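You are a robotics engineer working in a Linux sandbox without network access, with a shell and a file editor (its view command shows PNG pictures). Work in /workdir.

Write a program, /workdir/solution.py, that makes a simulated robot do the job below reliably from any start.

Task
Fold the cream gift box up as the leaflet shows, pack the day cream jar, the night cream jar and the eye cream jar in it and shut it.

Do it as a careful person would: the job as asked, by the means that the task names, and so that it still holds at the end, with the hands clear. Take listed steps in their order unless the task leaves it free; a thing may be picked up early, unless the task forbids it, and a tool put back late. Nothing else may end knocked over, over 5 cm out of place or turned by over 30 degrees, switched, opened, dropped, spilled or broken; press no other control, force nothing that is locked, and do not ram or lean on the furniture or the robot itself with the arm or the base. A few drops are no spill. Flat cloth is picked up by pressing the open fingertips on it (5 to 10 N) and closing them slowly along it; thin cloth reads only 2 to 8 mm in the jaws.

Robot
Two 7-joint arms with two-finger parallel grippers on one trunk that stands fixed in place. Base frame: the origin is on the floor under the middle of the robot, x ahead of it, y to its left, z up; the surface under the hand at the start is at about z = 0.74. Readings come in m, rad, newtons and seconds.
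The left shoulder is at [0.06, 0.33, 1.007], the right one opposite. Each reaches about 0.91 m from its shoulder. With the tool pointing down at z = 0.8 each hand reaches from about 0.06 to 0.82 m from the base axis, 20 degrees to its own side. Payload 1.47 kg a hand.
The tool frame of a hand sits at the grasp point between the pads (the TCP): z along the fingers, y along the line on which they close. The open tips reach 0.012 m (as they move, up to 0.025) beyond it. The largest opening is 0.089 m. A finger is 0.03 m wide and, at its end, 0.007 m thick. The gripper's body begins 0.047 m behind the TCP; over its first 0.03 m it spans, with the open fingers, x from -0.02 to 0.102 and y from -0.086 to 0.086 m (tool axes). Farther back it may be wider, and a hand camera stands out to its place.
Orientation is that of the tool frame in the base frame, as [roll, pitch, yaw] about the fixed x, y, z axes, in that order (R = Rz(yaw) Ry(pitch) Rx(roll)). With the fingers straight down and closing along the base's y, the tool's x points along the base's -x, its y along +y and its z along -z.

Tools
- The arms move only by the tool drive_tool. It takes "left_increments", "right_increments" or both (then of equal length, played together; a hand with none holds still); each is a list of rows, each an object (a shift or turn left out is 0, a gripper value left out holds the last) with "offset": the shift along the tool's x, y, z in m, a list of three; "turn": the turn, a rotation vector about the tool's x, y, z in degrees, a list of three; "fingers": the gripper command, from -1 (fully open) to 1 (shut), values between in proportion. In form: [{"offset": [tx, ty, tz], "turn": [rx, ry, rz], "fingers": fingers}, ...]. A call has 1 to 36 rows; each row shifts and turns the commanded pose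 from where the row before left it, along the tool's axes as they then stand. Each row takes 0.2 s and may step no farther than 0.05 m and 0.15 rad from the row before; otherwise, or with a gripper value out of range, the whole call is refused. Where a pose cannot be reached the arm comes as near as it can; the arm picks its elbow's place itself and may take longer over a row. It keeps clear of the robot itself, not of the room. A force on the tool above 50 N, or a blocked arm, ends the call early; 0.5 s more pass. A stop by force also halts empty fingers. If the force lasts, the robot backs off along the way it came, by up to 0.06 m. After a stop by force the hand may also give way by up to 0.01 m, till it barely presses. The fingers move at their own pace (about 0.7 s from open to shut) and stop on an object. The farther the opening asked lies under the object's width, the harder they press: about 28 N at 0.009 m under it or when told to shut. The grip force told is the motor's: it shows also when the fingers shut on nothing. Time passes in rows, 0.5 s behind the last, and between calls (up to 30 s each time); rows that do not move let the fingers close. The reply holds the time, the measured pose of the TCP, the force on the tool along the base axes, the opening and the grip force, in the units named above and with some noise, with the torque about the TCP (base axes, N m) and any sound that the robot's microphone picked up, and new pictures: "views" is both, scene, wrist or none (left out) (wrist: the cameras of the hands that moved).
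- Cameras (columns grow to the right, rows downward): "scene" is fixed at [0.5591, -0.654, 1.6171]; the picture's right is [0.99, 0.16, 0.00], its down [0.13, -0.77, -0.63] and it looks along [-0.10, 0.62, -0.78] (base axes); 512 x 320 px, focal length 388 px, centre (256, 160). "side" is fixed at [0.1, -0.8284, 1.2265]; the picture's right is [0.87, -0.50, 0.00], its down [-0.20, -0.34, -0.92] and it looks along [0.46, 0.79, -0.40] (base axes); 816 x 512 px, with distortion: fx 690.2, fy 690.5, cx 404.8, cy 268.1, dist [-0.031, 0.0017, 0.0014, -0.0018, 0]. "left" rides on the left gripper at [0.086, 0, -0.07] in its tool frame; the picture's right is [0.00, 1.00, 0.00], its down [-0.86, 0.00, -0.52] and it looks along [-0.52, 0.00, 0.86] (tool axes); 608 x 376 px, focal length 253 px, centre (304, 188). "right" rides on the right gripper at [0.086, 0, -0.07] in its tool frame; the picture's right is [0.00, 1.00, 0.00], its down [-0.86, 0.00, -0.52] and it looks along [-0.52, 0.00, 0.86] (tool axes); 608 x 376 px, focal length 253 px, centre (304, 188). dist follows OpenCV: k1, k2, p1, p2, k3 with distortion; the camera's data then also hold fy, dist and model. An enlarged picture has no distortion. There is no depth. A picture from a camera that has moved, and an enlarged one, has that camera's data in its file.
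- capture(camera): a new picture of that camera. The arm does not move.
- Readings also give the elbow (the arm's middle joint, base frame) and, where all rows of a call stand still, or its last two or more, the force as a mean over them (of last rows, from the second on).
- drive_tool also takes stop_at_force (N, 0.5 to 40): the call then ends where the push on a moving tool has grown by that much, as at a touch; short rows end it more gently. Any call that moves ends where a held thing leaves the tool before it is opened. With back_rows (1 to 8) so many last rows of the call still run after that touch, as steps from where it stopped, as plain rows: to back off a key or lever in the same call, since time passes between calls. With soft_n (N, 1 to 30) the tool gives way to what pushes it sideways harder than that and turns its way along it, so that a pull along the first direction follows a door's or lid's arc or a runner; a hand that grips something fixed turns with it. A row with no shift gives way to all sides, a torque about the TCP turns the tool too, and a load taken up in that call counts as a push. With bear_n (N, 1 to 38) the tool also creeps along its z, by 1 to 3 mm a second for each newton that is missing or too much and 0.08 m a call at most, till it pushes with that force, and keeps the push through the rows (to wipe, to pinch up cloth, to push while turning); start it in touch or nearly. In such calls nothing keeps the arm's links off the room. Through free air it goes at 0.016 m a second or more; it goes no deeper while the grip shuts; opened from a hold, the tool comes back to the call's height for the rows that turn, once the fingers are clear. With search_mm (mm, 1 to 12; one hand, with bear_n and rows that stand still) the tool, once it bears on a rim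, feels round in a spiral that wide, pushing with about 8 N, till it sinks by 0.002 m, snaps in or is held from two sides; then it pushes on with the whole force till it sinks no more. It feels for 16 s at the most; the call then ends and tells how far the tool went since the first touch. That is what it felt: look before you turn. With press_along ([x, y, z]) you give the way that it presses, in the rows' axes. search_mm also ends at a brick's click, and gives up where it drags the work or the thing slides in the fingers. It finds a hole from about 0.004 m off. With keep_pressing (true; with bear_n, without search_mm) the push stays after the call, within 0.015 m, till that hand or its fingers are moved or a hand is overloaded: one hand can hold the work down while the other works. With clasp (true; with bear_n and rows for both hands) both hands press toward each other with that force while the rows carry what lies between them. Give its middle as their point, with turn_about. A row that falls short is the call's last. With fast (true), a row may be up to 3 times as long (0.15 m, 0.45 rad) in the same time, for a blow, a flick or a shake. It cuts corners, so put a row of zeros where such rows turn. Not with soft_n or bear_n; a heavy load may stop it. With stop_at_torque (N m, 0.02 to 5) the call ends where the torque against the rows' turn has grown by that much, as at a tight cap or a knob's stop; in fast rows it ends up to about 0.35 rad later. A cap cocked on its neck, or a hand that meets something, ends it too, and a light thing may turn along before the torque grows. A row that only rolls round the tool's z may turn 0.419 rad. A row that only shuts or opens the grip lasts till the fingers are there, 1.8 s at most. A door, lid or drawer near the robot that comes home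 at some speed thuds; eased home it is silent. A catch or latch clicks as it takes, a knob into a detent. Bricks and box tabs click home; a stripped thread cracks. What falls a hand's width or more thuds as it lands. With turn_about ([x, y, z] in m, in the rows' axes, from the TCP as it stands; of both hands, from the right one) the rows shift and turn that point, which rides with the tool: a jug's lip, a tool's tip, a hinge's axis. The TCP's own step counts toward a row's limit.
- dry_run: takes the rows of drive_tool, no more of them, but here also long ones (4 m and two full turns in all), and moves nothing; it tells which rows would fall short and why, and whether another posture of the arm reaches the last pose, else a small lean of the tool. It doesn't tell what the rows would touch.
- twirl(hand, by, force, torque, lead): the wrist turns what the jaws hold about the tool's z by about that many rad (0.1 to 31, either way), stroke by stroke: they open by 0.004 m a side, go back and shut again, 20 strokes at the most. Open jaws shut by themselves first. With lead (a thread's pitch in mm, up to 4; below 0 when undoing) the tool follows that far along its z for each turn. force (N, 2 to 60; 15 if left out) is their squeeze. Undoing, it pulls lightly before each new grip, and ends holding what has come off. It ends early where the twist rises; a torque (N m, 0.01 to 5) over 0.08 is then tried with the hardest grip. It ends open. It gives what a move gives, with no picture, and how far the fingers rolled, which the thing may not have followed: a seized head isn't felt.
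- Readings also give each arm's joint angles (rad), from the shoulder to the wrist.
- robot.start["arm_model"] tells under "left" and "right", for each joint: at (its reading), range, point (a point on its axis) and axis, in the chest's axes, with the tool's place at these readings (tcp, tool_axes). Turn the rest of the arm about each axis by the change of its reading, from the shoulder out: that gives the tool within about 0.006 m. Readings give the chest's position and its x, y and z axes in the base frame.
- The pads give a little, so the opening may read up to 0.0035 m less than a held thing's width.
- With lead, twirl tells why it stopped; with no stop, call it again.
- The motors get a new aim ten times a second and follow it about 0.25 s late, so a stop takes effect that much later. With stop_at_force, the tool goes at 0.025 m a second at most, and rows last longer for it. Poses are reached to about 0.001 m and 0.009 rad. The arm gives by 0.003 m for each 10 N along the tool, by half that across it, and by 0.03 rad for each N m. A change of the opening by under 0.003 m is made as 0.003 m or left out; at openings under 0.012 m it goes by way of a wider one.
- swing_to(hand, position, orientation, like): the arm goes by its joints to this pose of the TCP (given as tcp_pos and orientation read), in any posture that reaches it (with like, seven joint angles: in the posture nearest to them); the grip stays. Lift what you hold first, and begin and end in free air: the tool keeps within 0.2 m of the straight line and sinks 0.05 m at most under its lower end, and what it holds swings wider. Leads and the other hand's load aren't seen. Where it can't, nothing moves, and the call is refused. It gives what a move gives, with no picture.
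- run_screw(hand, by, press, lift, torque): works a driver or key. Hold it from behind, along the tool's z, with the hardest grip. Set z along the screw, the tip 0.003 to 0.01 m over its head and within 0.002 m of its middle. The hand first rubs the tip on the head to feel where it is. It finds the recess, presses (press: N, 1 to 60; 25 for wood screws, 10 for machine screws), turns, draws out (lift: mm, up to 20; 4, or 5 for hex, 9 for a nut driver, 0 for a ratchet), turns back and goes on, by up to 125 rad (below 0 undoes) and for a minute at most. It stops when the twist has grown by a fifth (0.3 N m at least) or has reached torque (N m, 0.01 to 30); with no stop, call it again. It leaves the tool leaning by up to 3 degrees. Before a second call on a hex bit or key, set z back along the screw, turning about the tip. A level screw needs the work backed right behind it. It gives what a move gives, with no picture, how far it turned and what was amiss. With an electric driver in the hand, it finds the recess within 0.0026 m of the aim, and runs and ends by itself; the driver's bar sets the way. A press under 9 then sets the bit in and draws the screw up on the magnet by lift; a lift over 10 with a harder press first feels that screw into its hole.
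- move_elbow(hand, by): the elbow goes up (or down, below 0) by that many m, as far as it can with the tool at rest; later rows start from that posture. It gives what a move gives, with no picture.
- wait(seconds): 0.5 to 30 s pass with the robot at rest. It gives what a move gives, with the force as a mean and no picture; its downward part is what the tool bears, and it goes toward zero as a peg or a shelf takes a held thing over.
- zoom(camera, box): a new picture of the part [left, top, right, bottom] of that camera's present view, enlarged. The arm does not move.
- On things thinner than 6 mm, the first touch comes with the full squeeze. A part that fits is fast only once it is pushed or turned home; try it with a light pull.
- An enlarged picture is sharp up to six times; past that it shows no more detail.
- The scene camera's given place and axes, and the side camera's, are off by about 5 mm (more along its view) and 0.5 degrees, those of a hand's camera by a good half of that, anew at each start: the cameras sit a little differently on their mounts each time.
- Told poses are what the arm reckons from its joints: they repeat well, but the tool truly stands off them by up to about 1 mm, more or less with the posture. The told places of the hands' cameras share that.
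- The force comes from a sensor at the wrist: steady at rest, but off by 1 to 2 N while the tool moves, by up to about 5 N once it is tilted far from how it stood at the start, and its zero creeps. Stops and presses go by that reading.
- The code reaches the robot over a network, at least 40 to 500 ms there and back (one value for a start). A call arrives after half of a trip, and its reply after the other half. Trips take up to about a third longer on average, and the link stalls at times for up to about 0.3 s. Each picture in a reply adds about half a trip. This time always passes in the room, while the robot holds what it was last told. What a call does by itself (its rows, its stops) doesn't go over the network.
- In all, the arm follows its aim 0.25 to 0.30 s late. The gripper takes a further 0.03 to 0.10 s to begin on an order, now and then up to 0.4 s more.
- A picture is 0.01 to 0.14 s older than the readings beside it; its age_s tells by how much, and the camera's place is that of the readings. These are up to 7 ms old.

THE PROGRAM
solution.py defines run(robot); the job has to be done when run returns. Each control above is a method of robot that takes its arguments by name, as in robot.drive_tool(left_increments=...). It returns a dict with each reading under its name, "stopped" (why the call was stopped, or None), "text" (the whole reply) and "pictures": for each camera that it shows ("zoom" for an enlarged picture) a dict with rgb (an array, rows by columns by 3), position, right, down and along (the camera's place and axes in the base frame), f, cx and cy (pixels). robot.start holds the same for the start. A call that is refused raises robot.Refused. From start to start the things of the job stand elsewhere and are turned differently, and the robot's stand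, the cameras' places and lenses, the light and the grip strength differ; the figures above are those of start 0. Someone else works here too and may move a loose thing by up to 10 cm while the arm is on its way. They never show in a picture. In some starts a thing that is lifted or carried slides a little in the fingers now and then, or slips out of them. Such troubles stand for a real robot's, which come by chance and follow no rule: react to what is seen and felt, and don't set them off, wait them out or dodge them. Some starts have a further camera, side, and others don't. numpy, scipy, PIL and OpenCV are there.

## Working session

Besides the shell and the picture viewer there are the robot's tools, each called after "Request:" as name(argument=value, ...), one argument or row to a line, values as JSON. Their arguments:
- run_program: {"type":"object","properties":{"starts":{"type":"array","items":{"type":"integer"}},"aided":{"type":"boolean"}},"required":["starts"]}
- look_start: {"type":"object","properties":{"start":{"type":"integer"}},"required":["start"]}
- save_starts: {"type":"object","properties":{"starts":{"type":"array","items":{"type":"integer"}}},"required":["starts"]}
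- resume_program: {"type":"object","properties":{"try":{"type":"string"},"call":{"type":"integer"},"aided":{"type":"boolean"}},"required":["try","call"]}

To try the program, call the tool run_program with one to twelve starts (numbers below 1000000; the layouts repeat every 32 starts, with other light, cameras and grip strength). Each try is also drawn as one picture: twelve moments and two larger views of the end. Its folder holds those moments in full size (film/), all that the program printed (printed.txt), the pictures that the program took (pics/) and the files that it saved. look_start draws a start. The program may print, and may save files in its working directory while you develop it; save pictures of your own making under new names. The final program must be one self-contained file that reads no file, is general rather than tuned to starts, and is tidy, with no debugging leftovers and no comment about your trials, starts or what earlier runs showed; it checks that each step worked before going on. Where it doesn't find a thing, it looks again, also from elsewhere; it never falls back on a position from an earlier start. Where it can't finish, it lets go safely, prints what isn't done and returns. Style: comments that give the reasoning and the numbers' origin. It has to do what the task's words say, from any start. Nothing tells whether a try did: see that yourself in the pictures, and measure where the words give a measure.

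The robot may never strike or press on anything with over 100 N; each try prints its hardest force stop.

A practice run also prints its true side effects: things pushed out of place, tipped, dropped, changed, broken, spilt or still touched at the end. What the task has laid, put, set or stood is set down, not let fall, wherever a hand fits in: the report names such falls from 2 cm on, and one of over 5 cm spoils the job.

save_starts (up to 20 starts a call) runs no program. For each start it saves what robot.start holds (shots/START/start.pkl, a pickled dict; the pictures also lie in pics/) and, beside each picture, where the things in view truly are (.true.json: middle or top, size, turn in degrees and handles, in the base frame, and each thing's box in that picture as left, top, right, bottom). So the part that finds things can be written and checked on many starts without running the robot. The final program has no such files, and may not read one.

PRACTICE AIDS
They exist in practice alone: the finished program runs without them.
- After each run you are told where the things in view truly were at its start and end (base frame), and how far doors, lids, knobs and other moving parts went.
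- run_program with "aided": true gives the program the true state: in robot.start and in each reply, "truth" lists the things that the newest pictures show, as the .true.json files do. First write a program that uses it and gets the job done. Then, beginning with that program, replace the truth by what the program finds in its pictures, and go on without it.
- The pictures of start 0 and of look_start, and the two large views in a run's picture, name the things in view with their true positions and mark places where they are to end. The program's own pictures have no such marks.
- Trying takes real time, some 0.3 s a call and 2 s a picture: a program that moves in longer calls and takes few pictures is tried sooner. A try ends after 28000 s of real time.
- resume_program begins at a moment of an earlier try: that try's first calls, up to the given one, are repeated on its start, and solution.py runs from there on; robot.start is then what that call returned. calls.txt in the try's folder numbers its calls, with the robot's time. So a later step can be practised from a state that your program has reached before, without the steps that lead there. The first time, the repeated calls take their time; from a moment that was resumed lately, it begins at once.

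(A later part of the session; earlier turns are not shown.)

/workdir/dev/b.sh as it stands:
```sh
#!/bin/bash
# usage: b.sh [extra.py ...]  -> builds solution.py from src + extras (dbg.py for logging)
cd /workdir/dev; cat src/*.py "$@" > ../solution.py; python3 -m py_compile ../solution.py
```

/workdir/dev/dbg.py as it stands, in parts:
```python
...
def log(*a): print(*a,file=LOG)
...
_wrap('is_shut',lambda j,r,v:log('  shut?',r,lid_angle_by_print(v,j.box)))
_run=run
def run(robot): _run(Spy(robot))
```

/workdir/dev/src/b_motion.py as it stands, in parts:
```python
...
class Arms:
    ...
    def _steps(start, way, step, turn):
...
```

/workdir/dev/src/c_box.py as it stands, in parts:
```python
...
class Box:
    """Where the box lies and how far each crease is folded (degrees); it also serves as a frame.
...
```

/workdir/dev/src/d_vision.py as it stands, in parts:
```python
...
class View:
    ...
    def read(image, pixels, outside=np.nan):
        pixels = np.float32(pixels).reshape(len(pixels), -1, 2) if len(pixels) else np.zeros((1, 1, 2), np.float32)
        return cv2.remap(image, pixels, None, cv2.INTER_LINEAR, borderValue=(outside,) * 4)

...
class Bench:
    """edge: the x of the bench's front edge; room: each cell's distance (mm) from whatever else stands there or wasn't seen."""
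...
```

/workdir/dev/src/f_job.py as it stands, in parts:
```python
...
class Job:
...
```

Request:
run_program(
  starts=[29,12,3,13],
  aided=true,
)

```text
start 29: the program crashed; ended at 18 s after 13 calls; force stops 0; side effects: none; picture: runs/029_start29/film.png
truly, at the start (base frame, m): cream gift box middle [0.596, -0.028, 0.741], turned 12.0 degrees; day cream jar middle [0.49, 0.246, 0.752], turned -63.0 degrees; cream gift box inside top [0.596, -0.026, 0.743], turned 12.0 degrees; night cream jar middle [0.597, -0.283, 0.752], turned 97.0 degrees; eye cream jar middle [0.718, -0.28, 0.752], turned -36.0 degrees; cream gift box left front ear middle [0.502, -0.129, 0.741], turned to -0.0 degrees (shut 90.0, open 0.0); cream gift box left lid wing middle [0.464, 0.102, 0.741], turned to 0.0 degrees (shut 90.0, open 0.0); cream gift box inner wall middle [0.622, -0.153, 0.741], turned to 0.0 degrees (shut 90.0, open 0.0); cream gift box lid flap middle [0.551, 0.187, 0.741], turned to 0.0 degrees (shut 90.0, open 0.0); cream gift box wall top middle [0.617, -0.129, 0.741], turned to -0.0 degrees (shut 90.0, open 0.0); cream gift box lid middle [0.565, 0.12, 0.741], turned to -0.0 degrees (shut 90.0, open 0.0); cream gift box left back ear middle [0.47, 0.025, 0.741], turned to 0.0 degrees (shut 90.0, open 0.0); cream gift box front wall middle [0.612, -0.104, 0.741], turned to -0.0 degrees (shut 90.0, open 0.0); cream gift box back wall middle [0.58, 0.049, 0.741], turned to -0.0 degrees (shut 90.0, open 0.0); cream gift box left side middle [0.485, -0.051, 0.741], turned to 0.0 degrees (shut 90.0, open 0.0); cream gift box right lid wing middle [0.665, 0.144, 0.741], turned to 0.0 degrees (shut 90.0, open 0.0)
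truly, at the end (base frame, m): cream gift box middle [0.596, -0.028, 0.741], turned 12.0 degrees; day cream jar middle [0.49, 0.246, 0.752], turned -63.0 degrees; cream gift box inside top [0.596, -0.026, 0.743], turned 12.0 degrees; night cream jar middle [0.597, -0.283, 0.752], turned 97.0 degrees; eye cream jar middle [0.718, -0.28, 0.752], turned -36.0 degrees; cream gift box lid flap middle [0.551, 0.187, 0.741], turned to 0.0 degrees (shut 90.0, open 0.0); cream gift box lid middle [0.565, 0.12, 0.741], turned to -0.0 degrees (shut 90.0, open 0.0); cream gift box inner wall middle [0.622, -0.153, 0.741], turned to 0.0 degrees (shut 90.0, open 0.0); cream gift box left front ear middle [0.502, -0.129, 0.741], turned to -0.0 degrees (shut 90.0, open 0.0); cream gift box wall top middle [0.617, -0.129, 0.741], turned to -0.0 degrees (shut 90.0, open 0.0); cream gift box front wall middle [0.612, -0.104, 0.741], turned to -0.0 degrees (shut 90.0, open 0.0); cream gift box right lid wing middle [0.665, 0.144, 0.741], turned to 0.0 degrees (shut 90.0, open 0.0); cream gift box left lid wing middle [0.464, 0.102, 0.741], turned to 0.0 degrees (shut 90.0, open 0.0); cream gift box back wall middle [0.58, 0.049, 0.741], turned to -0.0 degrees (shut 90.0, open 0.0); cream gift box left side middle [0.485, -0.051, 0.741], turned to 0.0 degrees (shut 90.0, open 0.0); cream gift box right back ear middle [0.691, 0.071, 0.741], turned to 0.0 degrees (shut 90.0, open 0.0)
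truly, parts that move: cream gift box left front ear turns from 90 (shut) to 0 (open) degrees: -0 at the start, -0 to -0 on the way, -0 at the end; cream gift box left lid wing turns from 90 (shut) to 0 (open) degrees: 0 at the start, 0 to 0 on the way, 0 at the end; cream gift box inner wall turns from 90 (shut) to 0 (open) degrees: 0 at the start, 0 to 0 on the way, 0 at the end; cream gift box lid flap turns from 90 (shut) to 0 (open) degrees: 0 at the start, 0 to 0 on the way, 0 at the end; cream gift box wall top turns from 90 (shut) to 0 (open) degrees: -0 at the start, -0 to -0 on the way, -0 at the end; cream gift box lid turns from 90 (shut) to 0 (open) degrees: -0 at the start, -0 to -0 on the way, -0 at the end; cream gift box left back ear turns from 90 (shut) to 0 (open) degrees: 0 at the start, 0 to 0 on the way, 0 at the end; cream gift box front wall turns from 90 (shut) to 0 (open) degrees: -0 at the start, -0 to -0 on the way, -0 at the end
Traceback (most recent call last):
  File "solution.py", line 1417, in run
    def run(robot): _run(Spy(robot))
                    ~~~~^^^^^^^^^^^^
  File "solution.py", line 1337, in run
    step()
    ~~~~^^
  File "solution.py", line 1409, in new
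    res=old(self,*a,**k); after(self,res,*a); return res
                          ~~~~~^^^^^^^^^^^^^
  File "solution.py", line 1412, in <lambda>
    _wrap('survey',lambda j,v:(report(j,'survey'),log('  edge',j.bench.edge,'place',j.place.centre*1000,'side',j.box.side,{n:((p-j.arms.robot.truth[n+' cream jar']['centre'][:2])*1000 if j.arms.robot.truth else p*1000) for n,p in j.jars.items()})))
                               ~~~~~~^^^^^^^^^^^^
  File "solution.py", line 1405, in report
    pickle.dump((job.box,job.place,job.bench,job.jars,job.slack,job.arms.clicks,[h.mount for h in job.arms.hands],[h.aim.opening for h in job.arms.hands]),open(f'state{r.n}.pkl','wb'))
    ~~~~~~~~~~~^^^^^^^^^^^^^^^^^^^^^^^^^^^^^^^^^^^^^^^^^^^^^^^^^^^^^^^^^^^^^^^^^^^^^^^^^^^^^^^^^^^^^^^^^^^^^^^^^^^^^^^^^^^^^^^^^^^^^^^^^^^^^^^^^^^^^^^^^^^^^^^^^^^^^^^^^^^^^^^^^^^^^^^^^
_pickle.PicklingError: Can't pickle <class '<run_path>.Box'>: import of module '<run_path>' failed

start 12: the program crashed; ended at 19 s after 13 calls; force stops 0; side effects: none; picture: runs/029_start12/film.png
truly, at the start (base frame, m): cream gift box middle [0.641, 0.049, 0.741], turned -168.0 degrees; day cream jar middle [0.434, 0.031, 0.752], turned 168.0 degrees; cream gift box inside top [0.641, 0.047, 0.743], turned -168.0 degrees; night cream jar middle [0.715, -0.272, 0.752], turned -76.0 degrees; eye cream jar middle [0.594, -0.325, 0.752], turned -48.0 degrees; cream gift box right front ear middle [0.514, 0.104, 0.741], turned to -0.0 degrees (shut 90.0, open 0.0); cream gift box right side middle [0.53, 0.026, 0.741], turned to 0.0 degrees (shut 90.0, open 0.0); cream gift box inner wall middle [0.614, 0.174, 0.741], turned to 0.0 degrees (shut 90.0, open 0.0); cream gift box wall top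 middle [0.619, 0.15, 0.741], turned to -0.0 degrees (shut 90.0, open 0.0); cream gift box front wall middle [0.625, 0.125, 0.741], turned to -0.0 degrees (shut 90.0, open 0.0); cream gift box right lid wing middle [0.572, -0.123, 0.741], turned to 0.0 degrees (shut 90.0, open 0.0); cream gift box right back ear middle [0.546, -0.05, 0.741], turned to 0.0 degrees (shut 90.0, open 0.0); cream gift box lid flap middle [0.686, -0.166, 0.741], turned to 0.0 degrees (shut 90.0, open 0.0); cream gift box back wall middle [0.657, -0.028, 0.741], turned to -0.0 degrees (shut 90.0, open 0.0); cream gift box lid middle [0.671, -0.099, 0.741], turned to -0.0 degrees (shut 90.0, open 0.0); cream gift box left front ear middle [0.735, 0.151, 0.741], turned to -0.0 degrees (shut 90.0, open 0.0)
truly, at the end (base frame, m): cream gift box middle [0.641, 0.049, 0.741], turned -168.0 degrees; day cream jar middle [0.434, 0.031, 0.752], turned 168.0 degrees; cream gift box inside top [0.641, 0.047, 0.743], turned -168.0 degrees; night cream jar middle [0.715, -0.272, 0.752], turned -76.0 degrees; eye cream jar middle [0.594, -0.325, 0.752], turned -48.0 degrees; cream gift box right lid wing middle [0.572, -0.123, 0.741], turned to 0.0 degrees (shut 90.0, open 0.0); cream gift box inner wall middle [0.614, 0.174, 0.741], turned to 0.0 degrees (shut 90.0, open 0.0); cream gift box wall top middle [0.619, 0.15, 0.741], turned to -0.0 degrees (shut 90.0, open 0.0); cream gift box front wall middle [0.625, 0.125, 0.741], turned to -0.0 degrees (shut 90.0, open 0.0); cream gift box right front ear middle [0.514, 0.104, 0.741], turned to -0.0 degrees (shut 90.0, open 0.0); cream gift box right back ear middle [0.546, -0.05, 0.741], turned to 0.0 degrees (shut 90.0, open 0.0); cream gift box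 lid flap middle [0.686, -0.166, 0.741], turned to 0.0 degrees (shut 90.0, open 0.0); cream gift box lid middle [0.671, -0.099, 0.741], turned to -0.0 degrees (shut 90.0, open 0.0); cream gift box right side middle [0.53, 0.026, 0.741], turned to 0.0 degrees (shut 90.0, open 0.0); cream gift box back wall middle [0.657, -0.028, 0.741], turned to -0.0 degrees (shut 90.0, open 0.0); cream gift box left front ear middle [0.735, 0.151, 0.741], turned to -0.0 degrees (shut 90.0, open 0.0)
truly, parts that move: cream gift box right front ear turns from 90 (shut) to 0 (open) degrees: -0 at the start, -0 to -0 on the way, -0 at the end; cream gift box right side turns from 90 (shut) to 0 (open) degrees: 0 at the start, 0 to 0 on the way, 0 at the end; cream gift box inner wall turns from 90 (shut) to 0 (open) degrees: 0 at the start, 0 to 0 on the way, 0 at the end; cream gift box wall top turns from 90 (shut) to 0 (open) degrees: -0 at the start, -0 to -0 on the way, -0 at the end; cream gift box front wall turns from 90 (shut) to 0 (open) degrees: -0 at the start, -0 to -0 on the way, -0 at the end; cream gift box right lid wing turns from 90 (shut) to 0 (open) degrees: 0 at the start, 0 to 0 on the way, 0 at the end; cream gift box right back ear turns from 90 (shut) to 0 (open) degrees: 0 at the start, 0 to 0 on the way, 0 at the end; cream gift box lid flap turns from 90 (shut) to 0 (open) degrees: 0 at the start, 0 to 0 on the way, 0 at the end
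Traceback (most recent call last):
  File "solution.py", line 1417, in run
    def run(robot): _run(Spy(robot))
                    ~~~~^^^^^^^^^^^^
  File "solution.py", line 1337, in run
    step()
    ~~~~^^
  File "solution.py", line 1409, in new
    res=old(self,*a,**k); after(self,res,*a); return res
                          ~~~~~^^^^^^^^^^^^^
  File "solution.py", line 1412, in <lambda>
    _wrap('survey',lambda j,v:(report(j,'survey'),log('  edge',j.bench.edge,'place',j.place.centre*1000,'side',j.box.side,{n:((p-j.arms.robot.truth[n+' cream jar']['centre'][:2])*1000 if j.arms.robot.truth else p*1000) for n,p in j.jars.items()})))
                               ~~~~~~^^^^^^^^^^^^
  File "solution.py", line 1405, in report
    pickle.dump((job.box,job.place,job.bench,job.jars,job.slack,job.arms.clicks,[h.mount for h in job.arms.hands],[h.aim.opening for h in job.arms.hands]),open(f'state{r.n}.pkl','wb'))
    ~~~~~~~~~~~^^^^^^^^^^^^^^^^^^^^^^^^^^^^^^^^^^^^^^^^^^^^^^^^^^^^^^^^^^^^^^^^^^^^^^^^^^^^^^^^^^^^^^^^^^^^^^^^^^^^^^^^^^^^^^^^^^^^^^^^^^^^^^^^^^^^^^^^^^^^^^^^^^^^^^^^^^^^^^^^^^^^^^^^^
_pickle.PicklingError: Can't pickle <class '<run_path>.Box'>: import of module '<run_path>' failed

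start 3: the program crashed; ended at 19 s after 13 calls; force stops 0; side effects: none; picture: runs/029_start3/film.png
truly, at the start (base frame, m): cream gift box middle [0.64, -0.038, 0.741], turned 86.0 degrees; day cream jar middle [0.483, 0.115, 0.752], turned 7.0 degrees; cream gift box inside top [0.638, -0.038, 0.743], turned 86.0 degrees; night cream jar middle [0.704, -0.28, 0.752], turned 57.0 degrees; eye cream jar middle [0.465, -0.273, 0.752], turned 19.0 degrees; cream gift box right lid wing middle [0.493, 0.074, 0.741], turned to 0.0 degrees (shut 90.0, open 0.0); cream gift box lid flap middle [0.421, -0.024, 0.741], turned to 0.0 degrees (shut 90.0, open 0.0); cream gift box lid middle [0.489, -0.028, 0.741], turned to -0.0 degrees (shut 90.0, open 0.0); cream gift box right back ear middle [0.57, 0.08, 0.741], turned to 0.0 degrees (shut 90.0, open 0.0); cream gift box back wall middle [0.562, -0.033, 0.741], turned to -0.0 degrees (shut 90.0, open 0.0); cream gift box right side middle [0.647, 0.075, 0.741], turned to 0.0 degrees (shut 90.0, open 0.0); cream gift box left lid wing middle [0.48, -0.131, 0.741], turned to 0.0 degrees (shut 90.0, open 0.0); cream gift box left back ear middle [0.555, -0.146, 0.741], turned to 0.0 degrees (shut 90.0, open 0.0); cream gift box right front ear middle [0.728, 0.069, 0.741], turned to -0.0 degrees (shut 90.0, open 0.0); cream gift box left side middle [0.633, -0.151, 0.741], turned to 0.0 degrees (shut 90.0, open 0.0); cream gift box front wall middle [0.718, -0.043, 0.741], turned to -0.0 degrees (shut 90.0, open 0.0)
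truly, at the end (base frame, m): cream gift box middle [0.64, -0.038, 0.741], turned 86.0 degrees; day cream jar middle [0.483, 0.115, 0.752], turned 7.0 degrees; cream gift box inside top [0.638, -0.038, 0.743], turned 86.0 degrees; night cream jar middle [0.704, -0.28, 0.752], turned 57.0 degrees; eye cream jar middle [0.465, -0.273, 0.752], turned 19.0 degrees; cream gift box left back ear middle [0.555, -0.146, 0.741], turned to 0.0 degrees (shut 90.0, open 0.0); cream gift box left side middle [0.633, -0.151, 0.741], turned to 0.0 degrees (shut 90.0, open 0.0); cream gift box left lid wing middle [0.48, -0.131, 0.741], turned to 0.0 degrees (shut 90.0, open 0.0); cream gift box right back ear middle [0.57, 0.08, 0.741], turned to 0.0 degrees (shut 90.0, open 0.0); cream gift box right lid wing middle [0.493, 0.074, 0.741], turned to 0.0 degrees (shut 90.0, open 0.0); cream gift box right side middle [0.647, 0.075, 0.741], turned to 0.0 degrees (shut 90.0, open 0.0); cream gift box back wall middle [0.562, -0.033, 0.741], turned to -0.0 degrees (shut 90.0, open 0.0); cream gift box left front ear middle [0.713, -0.156, 0.741], turned to -0.0 degrees (shut 90.0, open 0.0); cream gift box lid middle [0.489, -0.028, 0.741], turned to -0.0 degrees (shut 90.0, open 0.0); cream gift box right front ear middle [0.728, 0.069, 0.741], turned to -0.0 degrees (shut 90.0, open 0.0); cream gift box lid flap middle [0.421, -0.024, 0.741], turned to 0.0 degrees (shut 90.0, open 0.0)
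truly, parts that move: cream gift box right lid wing turns from 90 (shut) to 0 (open) degrees: 0 at the start, 0 to 0 on the way, 0 at the end; cream gift box lid flap turns from 90 (shut) to 0 (open) degrees: 0 at the start, 0 to 0 on the way, 0 at the end; cream gift box lid turns from 90 (shut) to 0 (open) degrees: -0 at the start, -0 to -0 on the way, -0 at the end; cream gift box right back ear turns from 90 (shut) to 0 (open) degrees: 0 at the start, 0 to 0 on the way, 0 at the end; cream gift box back wall turns from 90 (shut) to 0 (open) degrees: -0 at the start, -0 to -0 on the way, -0 at the end; cream gift box right side turns from 90 (shut) to 0 (open) degrees: 0 at the start, 0 to 0 on the way, 0 at the end; cream gift box left lid wing turns from 90 (shut) to 0 (open) degrees: 0 at the start, 0 to 0 on the way, 0 at the end; cream gift box left back ear turns from 90 (shut) to 0 (open) degrees: 0 at the start, 0 to 0 on the way, 0 at the end
Traceback (most recent call last):
  File "solution.py", line 1417, in run
    def run(robot): _run(Spy(robot))
                    ~~~~^^^^^^^^^^^^
  File "solution.py", line 1337, in run
    step()
    ~~~~^^
  File "solution.py", line 1409, in new
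    res=old(self,*a,**k); after(self,res,*a); return res
                          ~~~~~^^^^^^^^^^^^^
  File "solution.py", line 1412, in <lambda>
    _wrap('survey',lambda j,v:(report(j,'survey'),log('  edge',j.bench.edge,'place',j.place.centre*1000,'side',j.box.side,{n:((p-j.arms.robot.truth[n+' cream jar']['centre'][:2])*1000 if j.arms.robot.truth else p*1000) for n,p in j.jars.items()})))
                               ~~~~~~^^^^^^^^^^^^
  File "solution.py", line 1405, in report
    pickle.dump((job.box,job.place,job.bench,job.jars,job.slack,job.arms.clicks,[h.mount for h in job.arms.hands],[h.aim.opening for h in job.arms.hands]),open(f'state{r.n}.pkl','wb'))
    ~~~~~~~~~~~^^^^^^^^^^^^^^^^^^^^^^^^^^^^^^^^^^^^^^^^^^^^^^^^^^^^^^^^^^^^^^^^^^^^^^^^^^^^^^^^^^^^^^^^^^^^^^^^^^^^^^^^^^^^^^^^^^^^^^^^^^^^^^^^^^^^^^^^^^^^^^^^^^^^^^^^^^^^^^^^^^^^^^^^^
_pickle.PicklingError: Can't pickle <class '<run_path>.Box'>: import of module '<run_path>' failed

start 13: the program crashed; ended at 18 s after 13 calls; force stops 0; side effects: none; picture: runs/029_start13/film.png
truly, at the start (base frame, m): cream gift box middle [0.523, 0.017, 0.741], turned -95.0 degrees; day cream jar middle [0.575, 0.256, 0.752], turned 108.0 degrees; cream gift box inside top [0.524, 0.017, 0.743], turned -95.0 degrees; night cream jar middle [0.422, -0.286, 0.752], turned 10.0 degrees; eye cream jar middle [0.637, -0.306, 0.752], turned 155.0 degrees; cream gift box left front ear middle [0.453, 0.137, 0.741], turned to -0.0 degrees (shut 90.0, open 0.0); cream gift box front wall middle [0.445, 0.024, 0.741], turned to -0.0 degrees (shut 90.0, open 0.0); cream gift box wall top middle [0.42, 0.026, 0.741], turned to -0.0 degrees (shut 90.0, open 0.0); cream gift box inner wall middle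 [0.396, 0.029, 0.741], turned to 0.0 degrees (shut 90.0, open 0.0); cream gift box left side middle [0.533, 0.13, 0.741], turned to 0.0 degrees (shut 90.0, open 0.0); cream gift box left back ear middle [0.61, 0.123, 0.741], turned to 0.0 degrees (shut 90.0, open 0.0); cream gift box back wall middle [0.601, 0.011, 0.741], turned to -0.0 degrees (shut 90.0, open 0.0); cream gift box right front ear middle [0.433, -0.088, 0.741], turned to -0.0 degrees (shut 90.0, open 0.0); cream gift box right side middle [0.513, -0.095, 0.741], turned to 0.0 degrees (shut 90.0, open 0.0); cream gift box right back ear middle [0.59, -0.102, 0.741], turned to 0.0 degrees (shut 90.0, open 0.0); cream gift box left lid wing middle [0.685, 0.106, 0.741], turned to 0.0 degrees (shut 90.0, open 0.0)
truly, at the end (base frame, m): cream gift box middle [0.523, 0.017, 0.741], turned -95.0 degrees; day cream jar middle [0.575, 0.256, 0.752], turned 108.0 degrees; cream gift box inside top [0.524, 0.017, 0.743], turned -95.0 degrees; night cream jar middle [0.422, -0.286, 0.752], turned 10.0 degrees; eye cream jar middle [0.637, -0.306, 0.752], turned 155.0 degrees; cream gift box left side middle [0.533, 0.13, 0.741], turned to 0.0 degrees (shut 90.0, open 0.0); cream gift box left back ear middle [0.61, 0.123, 0.741], turned to 0.0 degrees (shut 90.0, open 0.0); cream gift box right back ear middle [0.59, -0.102, 0.741], turned to 0.0 degrees (shut 90.0, open 0.0); cream gift box right side middle [0.513, -0.095, 0.741], turned to 0.0 degrees (shut 90.0, open 0.0); cream gift box left front ear middle [0.453, 0.137, 0.741], turned to -0.0 degrees (shut 90.0, open 0.0); cream gift box right lid wing middle [0.667, -0.098, 0.741], turned to 0.0 degrees (shut 90.0, open 0.0); cream gift box left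 lid wing middle [0.685, 0.106, 0.741], turned to 0.0 degrees (shut 90.0, open 0.0); cream gift box right front ear middle [0.433, -0.088, 0.741], turned to -0.0 degrees (shut 90.0, open 0.0); cream gift box back wall middle [0.601, 0.011, 0.741], turned to -0.0 degrees (shut 90.0, open 0.0); cream gift box front wall middle [0.445, 0.024, 0.741], turned to -0.0 degrees (shut 90.0, open 0.0); cream gift box wall top middle [0.42, 0.026, 0.741], turned to -0.0 degrees (shut 90.0, open 0.0)
truly, parts that move: cream gift box left front ear turns from 90 (shut) to 0 (open) degrees: -0 at the start, -0 to -0 on the way, -0 at the end; cream gift box front wall turns from 90 (shut) to 0 (open) degrees: -0 at the start, -0 to -0 on the way, -0 at the end; cream gift box wall top turns from 90 (shut) to 0 (open) degrees: -0 at the start, -0 to -0 on the way, -0 at the end; cream gift box inner wall turns from 90 (shut) to 0 (open) degrees: 0 at the start, 0 to 0 on the way, 0 at the end; cream gift box left side turns from 90 (shut) to 0 (open) degrees: 0 at the start, 0 to 0 on the way, 0 at the end; cream gift box left back ear turns from 90 (shut) to 0 (open) degrees: 0 at the start, 0 to 0 on the way, 0 at the end; cream gift box back wall turns from 90 (shut) to 0 (open) degrees: -0 at the start, -0 to -0 on the way, -0 at the end; cream gift box right front ear turns from 90 (shut) to 0 (open) degrees: -0 at the start, -0 to -0 on the way, -0 at the end
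Traceback (most recent call last):
  File "solution.py", line 1417, in run
    def run(robot): _run(Spy(robot))
                    ~~~~^^^^^^^^^^^^
  File "solution.py", line 1337, in run
    step()
    ~~~~^^
  File "solution.py", line 1409, in new
    res=old(self,*a,**k); after(self,res,*a); return res
                          ~~~~~^^^^^^^^^^^^^
  File "solution.py", line 1412, in <lambda>
    _wrap('survey',lambda j,v:(report(j,'survey'),log('  edge',j.bench.edge,'place',j.place.centre*1000,'side',j.box.side,{n:((p-j.arms.robot.truth[n+' cream jar']['centre'][:2])*1000 if j.arms.robot.truth else p*1000) for n,p in j.jars.items()})))
                               ~~~~~~^^^^^^^^^^^^
  File "solution.py", line 1405, in report
    pickle.dump((job.box,job.place,job.bench,job.jars,job.slack,job.arms.clicks,[h.mount for h in job.arms.hands],[h.aim.opening for h in job.arms.hands]),open(f'state{r.n}.pkl','wb'))
    ~~~~~~~~~~~^^^^^^^^^^^^^^^^^^^^^^^^^^^^^^^^^^^^^^^^^^^^^^^^^^^^^^^^^^^^^^^^^^^^^^^^^^^^^^^^^^^^^^^^^^^^^^^^^^^^^^^^^^^^^^^^^^^^^^^^^^^^^^^^^^^^^^^^^^^^^^^^^^^^^^^^^^^^^^^^^^^^^^^^^
_pickle.PicklingError: Can't pickle <class '<run_path>.Box'>: import of module '<run_path>' failed
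```

```bash
cd /workdir/dev; python3 - <<'EOF'
p='dbg.py'; s=open(p).read()
s=s.replace("pickle.dump((job.box,job.place,job.bench,job.jars,job.slack,job.arms.clicks,[h.mount for h in job.arms.hands],[h.aim.opening for h in job.arms.hands]),open(f'state{r.n}.pkl','wb'))",
"pickle.dump(dict(box=vars(job.box),place=vars(job.place),edge=job.bench.edge,room=job.bench.room.astype(np.float16),plain={k:v for k,v in vars(job).items() if k not in('arms','box','place','bench')},clicks=job.arms.clicks,mounts=[h.mount for h in job.arms.hands],openings=[h.aim.opening for h in job.arms.hands],n=r.n),open(f'state{r.n}.pkl','wb'))")
s=s.replace("        res=old(self,*a,**k); after(self,res,*a); return res","""        res=old(self,*a,**k)
        try: after(self,res,*a)
        except Exception as e: log('LOGERR',name,repr(e))
        return res""")
s=s.replace("_run=run\n","""_steps=Job.steps
RESUME=globals().get('RESUME')
def _logged(self):
    for i,(what,how) in enumerate(_steps(self)):
        if RESUME and i<RESUME[1]: continue
        yield what,(lambda i=i,what=what,how=how:(log(f'== {i} {what}'),how()))
Job.steps=_logged
_init=Job.__init__
def _resumed(self,robot):
    _init(self,robot)
    if RESUME:
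        S=pickle.loads(RESUME[0]); self.box=Box(**S['box']); self.place=Box(**S['place']); self.bench=Bench.__new__(Bench); self.bench.edge=S['edge']; self.bench.room=S['room'].astype(np.float32)
        vars(self).update(S['plain']); self.arms.clicks=S['clicks']; robot.n=S['n']
        for h,m,o in zip(self.arms.hands,S['mounts'],S['openings']): h.mount[:]=m; h.aim.opening=o
Job.__init__=_resumed
_run=run
""")
open(p,'w').write(s)
EOF
cat > rs.sh <<'EOF'
#!/bin/bash
# usage: rs.sh RUNFOLDER CALL STEP [extra.py] -> dev build resuming from that look, at that step
cd /workdir/dev
python3 - "$@" <<'PY'
import sys,zlib,base64
d=open(f'../runs/{sys.argv[1]}/state{sys.argv[2]}.pkl','rb').read()
open('/tmp/resume.py','w').write(f"\nimport zlib,base64\nRESUME=(zlib.decompress(base64.b64decode({base64.b64encode(zlib.compress(d))!r})),{sys.argv[3]})\n")
PY
./b.sh /tmp/resume.py $4 dbg.py
EOF
chmod +x rs.sh; ./b.sh dbg.py; cat ../runs/029_start*/log.txt
```

```text
[13] t=0 survey at [639.3  47.8] -77.9 err [-1.5  0.5] 0.3
[13] t=0 survey at [522.6  19. ] -5.1 err [ 1.7 -0.4] -0.1
[13] t=0 survey at [595.4 -26.5] 101.7 err [0.  1.1] 0.1
[13] t=0 survey at [640.7 -38.4] 176.3 err [-0.4 -0.6] 0.1
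```

Request:
run_program(
  starts=[29,12,3,13],
  aided=true,
)

```text
start 29: the program ran to its end; ended at 824 s after 441 calls; force stops 0; side effects: none; picture: runs/030_start29/film.png
truly, at the start (base frame, m): cream gift box middle [0.596, -0.028, 0.741], turned 12.0 degrees; day cream jar middle [0.49, 0.246, 0.752], turned -63.0 degrees; cream gift box inside top [0.596, -0.026, 0.743], turned 12.0 degrees; night cream jar middle [0.597, -0.283, 0.752], turned 97.0 degrees; eye cream jar middle [0.718, -0.28, 0.752], turned -36.0 degrees; cream gift box left front ear middle [0.502, -0.129, 0.741], turned to -0.0 degrees (shut 90.0, open 0.0); cream gift box left lid wing middle [0.464, 0.102, 0.741], turned to 0.0 degrees (shut 90.0, open 0.0); cream gift box inner wall middle [0.622, -0.153, 0.741], turned to 0.0 degrees (shut 90.0, open 0.0); cream gift box lid flap middle [0.551, 0.187, 0.741], turned to 0.0 degrees (shut 90.0, open 0.0); cream gift box wall top middle [0.617, -0.129, 0.741], turned to -0.0 degrees (shut 90.0, open 0.0); cream gift box lid middle [0.565, 0.12, 0.741], turned to -0.0 degrees (shut 90.0, open 0.0); cream gift box left back ear middle [0.47, 0.025, 0.741], turned to 0.0 degrees (shut 90.0, open 0.0); cream gift box front wall middle [0.612, -0.104, 0.741], turned to -0.0 degrees (shut 90.0, open 0.0); cream gift box back wall middle [0.58, 0.049, 0.741], turned to -0.0 degrees (shut 90.0, open 0.0); cream gift box left side middle [0.485, -0.051, 0.741], turned to 0.0 degrees (shut 90.0, open 0.0); cream gift box right lid wing middle [0.665, 0.144, 0.741], turned to 0.0 degrees (shut 90.0, open 0.0)
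truly, at the end (base frame, m): cream gift box middle [0.534, -0.038, 0.741], turned 0.0 degrees; day cream jar middle [0.485, -0.036, 0.755], turned -63.0 degrees; cream gift box inside top [0.534, -0.037, 0.743], turned 0.0 degrees; night cream jar middle [0.533, -0.039, 0.755], turned 98.0 degrees; eye cream jar middle [0.581, -0.039, 0.755], turned -36.0 degrees; cream gift box wall top middle [0.533, -0.092, 0.785], turned to 85.1 degrees (shut 90.0, open 0.0); cream gift box right front ear middle [0.598, -0.092, 0.763], turned to 89.5 degrees (shut 90.0, open 0.0); cream gift box lid flap middle [0.533, -0.083, 0.769], turned to 87.2 degrees (shut 90.0, open 0.0); cream gift box front wall middle [0.533, -0.095, 0.763], turned to 89.3 degrees (shut 90.0, open 0.0); cream gift box inner wall middle [0.533, -0.088, 0.764], turned to 93.9 degrees (shut 90.0, open 0.0); cream gift box right back ear middle [0.601, 0.015, 0.763], turned to 89.3 degrees (shut 90.0, open 0.0); cream gift box lid middle [0.534, -0.031, 0.785], turned to 92.1 degrees (shut 90.0, open 0.0); cream gift box right lid wing middle [0.62, -0.034, 0.77], turned to 90.8 degrees (shut 90.0, open 0.0); cream gift box back wall middle [0.534, 0.019, 0.763], turned to 87.0 degrees (shut 90.0, open 0.0); cream gift box right side middle [0.625, -0.039, 0.763], turned to 89.0 degrees (shut 90.0, open 0.0); cream gift box left front ear middle [0.469, -0.091, 0.763], turned to 89.5 degrees (shut 90.0, open 0.0)
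truly, parts that move: cream gift box left front ear turns from 90 (shut) to 0 (open) degrees: -0 at the start, -23.3 to 170 on the way, 89.5 at the end; cream gift box left lid wing turns from 90 (shut) to 0 (open) degrees: 0 at the start, 0 to 154.4 on the way, 91.9 at the end; cream gift box inner wall turns from 90 (shut) to 0 (open) degrees: 0 at the start, -1.4 to 109 on the way, 93.9 at the end; cream gift box lid flap turns from 90 (shut) to 0 (open) degrees: 0 at the start, 0 to 142.2 on the way, 87.2 at the end; cream gift box wall top turns from 90 (shut) to 0 (open) degrees: -0 at the start, -0 to 95.6 on the way, 85.1 at the end; cream gift box lid turns from 90 (shut) to 0 (open) degrees: -0 at the start, -0.1 to 92.3 on the way, 92.1 at the end; cream gift box left back ear turns from 90 (shut) to 0 (open) degrees: 0 at the start, -23.2 to 170.8 on the way, 89.3 at the end; cream gift box front wall turns from 90 (shut) to 0 (open) degrees: -0 at the start, -0 to 90.5 on the way, 89.3 at the end
The box is folded, packed and shut.

start 12: the program ran to its end; ended at 872 s after 450 calls; force stops 0; side effects: none; picture: runs/030_start12/film.png
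truly, at the start (base frame, m): cream gift box middle [0.641, 0.049, 0.741], turned -168.0 degrees; day cream jar middle [0.434, 0.031, 0.752], turned 168.0 degrees; cream gift box inside top [0.641, 0.047, 0.743], turned -168.0 degrees; night cream jar middle [0.715, -0.272, 0.752], turned -76.0 degrees; eye cream jar middle [0.594, -0.325, 0.752], turned -48.0 degrees; cream gift box right front ear middle [0.514, 0.104, 0.741], turned to -0.0 degrees (shut 90.0, open 0.0); cream gift box right side middle [0.53, 0.026, 0.741], turned to 0.0 degrees (shut 90.0, open 0.0); cream gift box inner wall middle [0.614, 0.174, 0.741], turned to 0.0 degrees (shut 90.0, open 0.0); cream gift box wall top middle [0.619, 0.15, 0.741], turned to -0.0 degrees (shut 90.0, open 0.0); cream gift box front wall middle [0.625, 0.125, 0.741], turned to -0.0 degrees (shut 90.0, open 0.0); cream gift box right lid wing middle [0.572, -0.123, 0.741], turned to 0.0 degrees (shut 90.0, open 0.0); cream gift box right back ear middle [0.546, -0.05, 0.741], turned to 0.0 degrees (shut 90.0, open 0.0); cream gift box lid flap middle [0.686, -0.166, 0.741], turned to 0.0 degrees (shut 90.0, open 0.0); cream gift box back wall middle [0.657, -0.028, 0.741], turned to -0.0 degrees (shut 90.0, open 0.0); cream gift box lid middle [0.671, -0.099, 0.741], turned to -0.0 degrees (shut 90.0, open 0.0); cream gift box left front ear middle [0.735, 0.151, 0.741], turned to -0.0 degrees (shut 90.0, open 0.0)
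truly, at the end (base frame, m): cream gift box middle [0.483, 0.031, 0.741], turned -179.0 degrees; day cream jar middle [0.434, 0.027, 0.755], turned 171.0 degrees; cream gift box inside top [0.483, 0.029, 0.743], turned -179.0 degrees; night cream jar middle [0.482, 0.027, 0.755], turned -77.0 degrees; eye cream jar middle [0.53, 0.027, 0.755], turned -45.0 degrees; cream gift box wall top middle [0.483, 0.085, 0.785], turned to 83.2 degrees (shut 90.0, open 0.0); cream gift box left front ear middle [0.547, 0.085, 0.763], turned to 89.5 degrees (shut 90.0, open 0.0); cream gift box lid flap middle [0.483, 0.076, 0.768], turned to 87.5 degrees (shut 90.0, open 0.0); cream gift box front wall middle [0.483, 0.088, 0.763], turned to 89.3 degrees (shut 90.0, open 0.0); cream gift box inner wall middle [0.483, 0.081, 0.764], turned to 95.8 degrees (shut 90.0, open 0.0); cream gift box left back ear middle [0.552, -0.021, 0.763], turned to 89.3 degrees (shut 90.0, open 0.0); cream gift box back wall middle [0.484, -0.026, 0.763], turned to 87.4 degrees (shut 90.0, open 0.0); cream gift box lid middle [0.483, 0.024, 0.785], turned to 91.9 degrees (shut 90.0, open 0.0); cream gift box left lid wing middle [0.57, 0.028, 0.77], turned to 90.0 degrees (shut 90.0, open 0.0); cream gift box left side middle [0.575, 0.032, 0.763], turned to 89.0 degrees (shut 90.0, open 0.0); cream gift box right front ear middle [0.418, 0.084, 0.763], turned to 89.5 degrees (shut 90.0, open 0.0)
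truly, parts that move: cream gift box right front ear turns from 90 (shut) to 0 (open) degrees: -0 at the start, -21.2 to 168.4 on the way, 89.5 at the end; cream gift box right side turns from 90 (shut) to 0 (open) degrees: 0 at the start, 0 to 143.5 on the way, 89 at the end; cream gift box inner wall turns from 90 (shut) to 0 (open) degrees: 0 at the start, -1.4 to 108.9 on the way, 95.8 at the end; cream gift box wall top turns from 90 (shut) to 0 (open) degrees: -0 at the start, -0 to 97.3 on the way, 83.2 at the end; cream gift box front wall turns from 90 (shut) to 0 (open) degrees: -0 at the start, -0 to 90.6 on the way, 89.3 at the end; cream gift box right lid wing turns from 90 (shut) to 0 (open) degrees: 0 at the start, 0 to 153.9 on the way, 91.7 at the end; cream gift box right back ear turns from 90 (shut) to 0 (open) degrees: 0 at the start, -21.2 to 170.3 on the way, 89.3 at the end; cream gift box lid flap turns from 90 (shut) to 0 (open) degrees: 0 at the start, 0 to 139.7 on the way, 87.5 at the end
The box is folded, packed and shut.

start 3: the program ran to its end; ended at 891 s after 445 calls; force stops 0; side effects: none; picture: runs/030_start3/film.png
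truly, at the start (base frame, m): cream gift box middle [0.64, -0.038, 0.741], turned 86.0 degrees; day cream jar middle [0.483, 0.115, 0.752], turned 7.0 degrees; cream gift box inside top [0.638, -0.038, 0.743], turned 86.0 degrees; night cream jar middle [0.704, -0.28, 0.752], turned 57.0 degrees; eye cream jar middle [0.465, -0.273, 0.752], turned 19.0 degrees; cream gift box right lid wing middle [0.493, 0.074, 0.741], turned to 0.0 degrees (shut 90.0, open 0.0); cream gift box lid flap middle [0.421, -0.024, 0.741], turned to 0.0 degrees (shut 90.0, open 0.0); cream gift box lid middle [0.489, -0.028, 0.741], turned to -0.0 degrees (shut 90.0, open 0.0); cream gift box right back ear middle [0.57, 0.08, 0.741], turned to 0.0 degrees (shut 90.0, open 0.0); cream gift box back wall middle [0.562, -0.033, 0.741], turned to -0.0 degrees (shut 90.0, open 0.0); cream gift box right side middle [0.647, 0.075, 0.741], turned to 0.0 degrees (shut 90.0, open 0.0); cream gift box left lid wing middle [0.48, -0.131, 0.741], turned to 0.0 degrees (shut 90.0, open 0.0); cream gift box left back ear middle [0.555, -0.146, 0.741], turned to 0.0 degrees (shut 90.0, open 0.0); cream gift box right front ear middle [0.728, 0.069, 0.741], turned to -0.0 degrees (shut 90.0, open 0.0); cream gift box left side middle [0.633, -0.151, 0.741], turned to 0.0 degrees (shut 90.0, open 0.0); cream gift box front wall middle [0.718, -0.043, 0.741], turned to -0.0 degrees (shut 90.0, open 0.0)
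truly, at the end (base frame, m): cream gift box middle [0.534, -0.036, 0.741], turned -2.0 degrees; day cream jar middle [0.486, -0.032, 0.755], turned 7.0 degrees; cream gift box inside top [0.534, -0.035, 0.743], turned -2.0 degrees; night cream jar middle [0.533, -0.034, 0.755], turned 56.0 degrees; eye cream jar middle [0.58, -0.036, 0.755], turned 17.0 degrees; cream gift box wall top middle [0.533, -0.09, 0.785], turned to 82.9 degrees (shut 90.0, open 0.0); cream gift box right front ear middle [0.597, -0.092, 0.763], turned to 89.5 degrees (shut 90.0, open 0.0); cream gift box lid flap middle [0.533, -0.082, 0.771], turned to 88.1 degrees (shut 90.0, open 0.0); cream gift box front wall middle [0.532, -0.093, 0.763], turned to 89.3 degrees (shut 90.0, open 0.0); cream gift box inner wall middle [0.533, -0.086, 0.764], turned to 96.1 degrees (shut 90.0, open 0.0); cream gift box right back ear middle [0.603, 0.015, 0.763], turned to 89.3 degrees (shut 90.0, open 0.0); cream gift box lid middle [0.534, -0.029, 0.786], turned to 91.0 degrees (shut 90.0, open 0.0); cream gift box back wall middle [0.536, 0.021, 0.763], turned to 86.9 degrees (shut 90.0, open 0.0); cream gift box right lid wing middle [0.621, -0.034, 0.771], turned to 91.1 degrees (shut 90.0, open 0.0); cream gift box right side middle [0.626, -0.039, 0.763], turned to 89.2 degrees (shut 90.0, open 0.0); cream gift box left front ear middle [0.468, -0.088, 0.763], turned to 89.5 degrees (shut 90.0, open 0.0)
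truly, parts that move: cream gift box right lid wing turns from 90 (shut) to 0 (open) degrees: 0 at the start, 0 to 153.1 on the way, 91.1 at the end; cream gift box lid flap turns from 90 (shut) to 0 (open) degrees: 0 at the start, 0 to 139.6 on the way, 88.1 at the end; cream gift box lid turns from 90 (shut) to 0 (open) degrees: -0 at the start, -0.3 to 91 on the way, 91 at the end; cream gift box right back ear turns from 90 (shut) to 0 (open) degrees: 0 at the start, -9.2 to 170.6 on the way, 89.3 at the end; cream gift box back wall turns from 90 (shut) to 0 (open) degrees: -0 at the start, -0 to 90.6 on the way, 86.9 at the end; cream gift box right side turns from 90 (shut) to 0 (open) degrees: 0 at the start, -0.1 to 138.8 on the way, 89.2 at the end; cream gift box left lid wing turns from 90 (shut) to 0 (open) degrees: 0 at the start, 0 to 152.8 on the way, 91.1 at the end; cream gift box left back ear turns from 90 (shut) to 0 (open) degrees: 0 at the start, -22.1 to 169.9 on the way, 89.3 at the end
The box is folded, packed and shut.

start 13: the program crashed; ended at 810 s after 427 calls; force stops 0; side effects: none; picture: runs/030_start13/film.png
truly, at the start (base frame, m): cream gift box middle [0.523, 0.017, 0.741], turned -95.0 degrees; day cream jar middle [0.575, 0.256, 0.752], turned 108.0 degrees; cream gift box inside top [0.524, 0.017, 0.743], turned -95.0 degrees; night cream jar middle [0.422, -0.286, 0.752], turned 10.0 degrees; eye cream jar middle [0.637, -0.306, 0.752], turned 155.0 degrees; cream gift box left front ear middle [0.453, 0.137, 0.741], turned to -0.0 degrees (shut 90.0, open 0.0); cream gift box front wall middle [0.445, 0.024, 0.741], turned to -0.0 degrees (shut 90.0, open 0.0); cream gift box wall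 top middle [0.42, 0.026, 0.741], turned to -0.0 degrees (shut 90.0, open 0.0); cream gift box inner wall middle [0.396, 0.029, 0.741], turned to 0.0 degrees (shut 90.0, open 0.0); cream gift box left side middle [0.533, 0.13, 0.741], turned to 0.0 degrees (shut 90.0, open 0.0); cream gift box left back ear middle [0.61, 0.123, 0.741], turned to 0.0 degrees (shut 90.0, open 0.0); cream gift box back wall middle [0.601, 0.011, 0.741], turned to -0.0 degrees (shut 90.0, open 0.0); cream gift box right front ear middle [0.433, -0.088, 0.741], turned to -0.0 degrees (shut 90.0, open 0.0); cream gift box right side middle [0.513, -0.095, 0.741], turned to 0.0 degrees (shut 90.0, open 0.0); cream gift box right back ear middle [0.59, -0.102, 0.741], turned to 0.0 degrees (shut 90.0, open 0.0); cream gift box left lid wing middle [0.685, 0.106, 0.741], turned to 0.0 degrees (shut 90.0, open 0.0)
truly, at the end (base frame, m): cream gift box middle [0.493, 0.035, 0.741], turned -178.0 degrees; day cream jar middle [0.444, 0.033, 0.755], turned 110.0 degrees; cream gift box inside top [0.493, 0.033, 0.743], turned -178.0 degrees; night cream jar middle [0.49, 0.032, 0.755], turned 11.0 degrees; eye cream jar middle [0.538, 0.033, 0.755], turned 157.0 degrees; cream gift box lid flap middle [0.495, -0.017, 0.885], turned to 50.6 degrees (shut 90.0, open 0.0); cream gift box lid middle [0.496, -0.04, 0.826], turned to 48.3 degrees (shut 90.0, open 0.0); cream gift box wall top middle [0.492, 0.088, 0.785], turned to 82.5 degrees (shut 90.0, open 0.0); cream gift box right lid wing middle [0.408, -0.027, 0.826], turned to 89.4 degrees (shut 90.0, open 0.0); cream gift box inner wall middle [0.492, 0.084, 0.764], turned to 96.5 degrees (shut 90.0, open 0.0); cream gift box left lid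 wing middle [0.582, -0.022, 0.826], turned to 89.3 degrees (shut 90.0, open 0.0); cream gift box front wall middle [0.492, 0.092, 0.763], turned to 89.4 degrees (shut 90.0, open 0.0); cream gift box right front ear middle [0.427, 0.086, 0.763], turned to 89.5 degrees (shut 90.0, open 0.0); cream gift box left front ear middle [0.557, 0.09, 0.764], turned to 89.5 degrees (shut 90.0, open 0.0); cream gift box back wall middle [0.495, -0.035, 0.758], turned to 51.2 degrees (shut 90.0, open 0.0); cream gift box right side middle [0.401, 0.032, 0.763], turned to 88.9 degrees (shut 90.0, open 0.0)
truly, parts that move: cream gift box left front ear turns from 90 (shut) to 0 (open) degrees: -0 at the start, -10.1 to 169.3 on the way, 89.5 at the end; cream gift box front wall turns from 90 (shut) to 0 (open) degrees: -0 at the start, -0 to 90.9 on the way, 89.4 at the end; cream gift box wall top turns from 90 (shut) to 0 (open) degrees: -0 at the start, -0 to 98.6 on the way, 82.5 at the end; cream gift box inner wall turns from 90 (shut) to 0 (open) degrees: 0 at the start, -1.4 to 108.6 on the way, 96.5 at the end; cream gift box left side turns from 90 (shut) to 0 (open) degrees: 0 at the start, -0.1 to 139.2 on the way, 88.8 at the end; cream gift box left back ear turns from 90 (shut) to 0 (open) degrees: 0 at the start, -10.1 to 169.8 on the way, 86.5 at the end; cream gift box back wall turns from 90 (shut) to 0 (open) degrees: -0 at the start, -0.1 to 90.6 on the way, 51.2 at the end; cream gift box right front ear turns from 90 (shut) to 0 (open) degrees: -0 at the start, -20.5 to 169.3 on the way, 89.5 at the end
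Starting this step anew: the box has been moved
Traceback (most recent call last):
  File "solution.py", line 1287, in achieve
    act()
    ~~~^^
  File "solution.py", line 1273, in shut_lid
    self.tuck_lid_in()
    ~~~~~~~~~~~~~~~~^^
  File "solution.py", line 1256, in tuck_lid_in
    self.hover({holder: rest, worker: behind}, TRANSIT)
    ~~~~~~~~~~^^^^^^^^^^^^^^^^^^^^^^^^^^^^^^^^^^^^^^^^^
  File "solution.py", line 878, in hover
    raise Failure("the box has been moved")
<run_path>.Failure: the box has been moved

During handling of the above exception, another exception occurred:

Traceback (most recent call last):
  File "solution.py", line 1435, in run
    def run(robot): _run(Spy(robot))
                    ~~~~^^^^^^^^^^^^
  File "solution.py", line 1337, in run
    step()
    ~~~~^^
  File "solution.py", line 1424, in <lambda>
    yield what,(lambda i=i,what=what,how=how:(log(f'== {i} {what}'),how()))
                                                                    ~~~^^
  File "solution.py", line 1329, in <lambda>
    yield "shut the lid", lambda: achieve(self.shut_lid, self.is_shut, chain=["back", "lid"])
                                  ~~~~~~~^^^^^^^^^^^^^^^^^^^^^^^^^^^^^^^^^^^^^^^^^^^^^^^^^^^^
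  File "solution.py", line 1290, in achieve
    self.withdraw()
    ~~~~~~~~~~~~~^^
  File "solution.py", line 790, in withdraw
    arms.trust_readings(*arms.hands)
    ~~~~~~~~~~~~~~~~~~~^^^^^^^^^^^^^
  File "solution.py", line 117, in trust_readings
    hand.aim = self.measured(hand)
               ~~~~~~~~~~~~~^^^^^^
  File "solution.py", line 99, in measured
    axes = Rotation.from_euler("xyz", self.reply[hand.name + "_orientation"]).as_matrix()
                                      ~~~~~~~~~~^^^^^^^^^^^^^^^^^^^^^^^^^^^^
KeyError: 'left_orientation'
```

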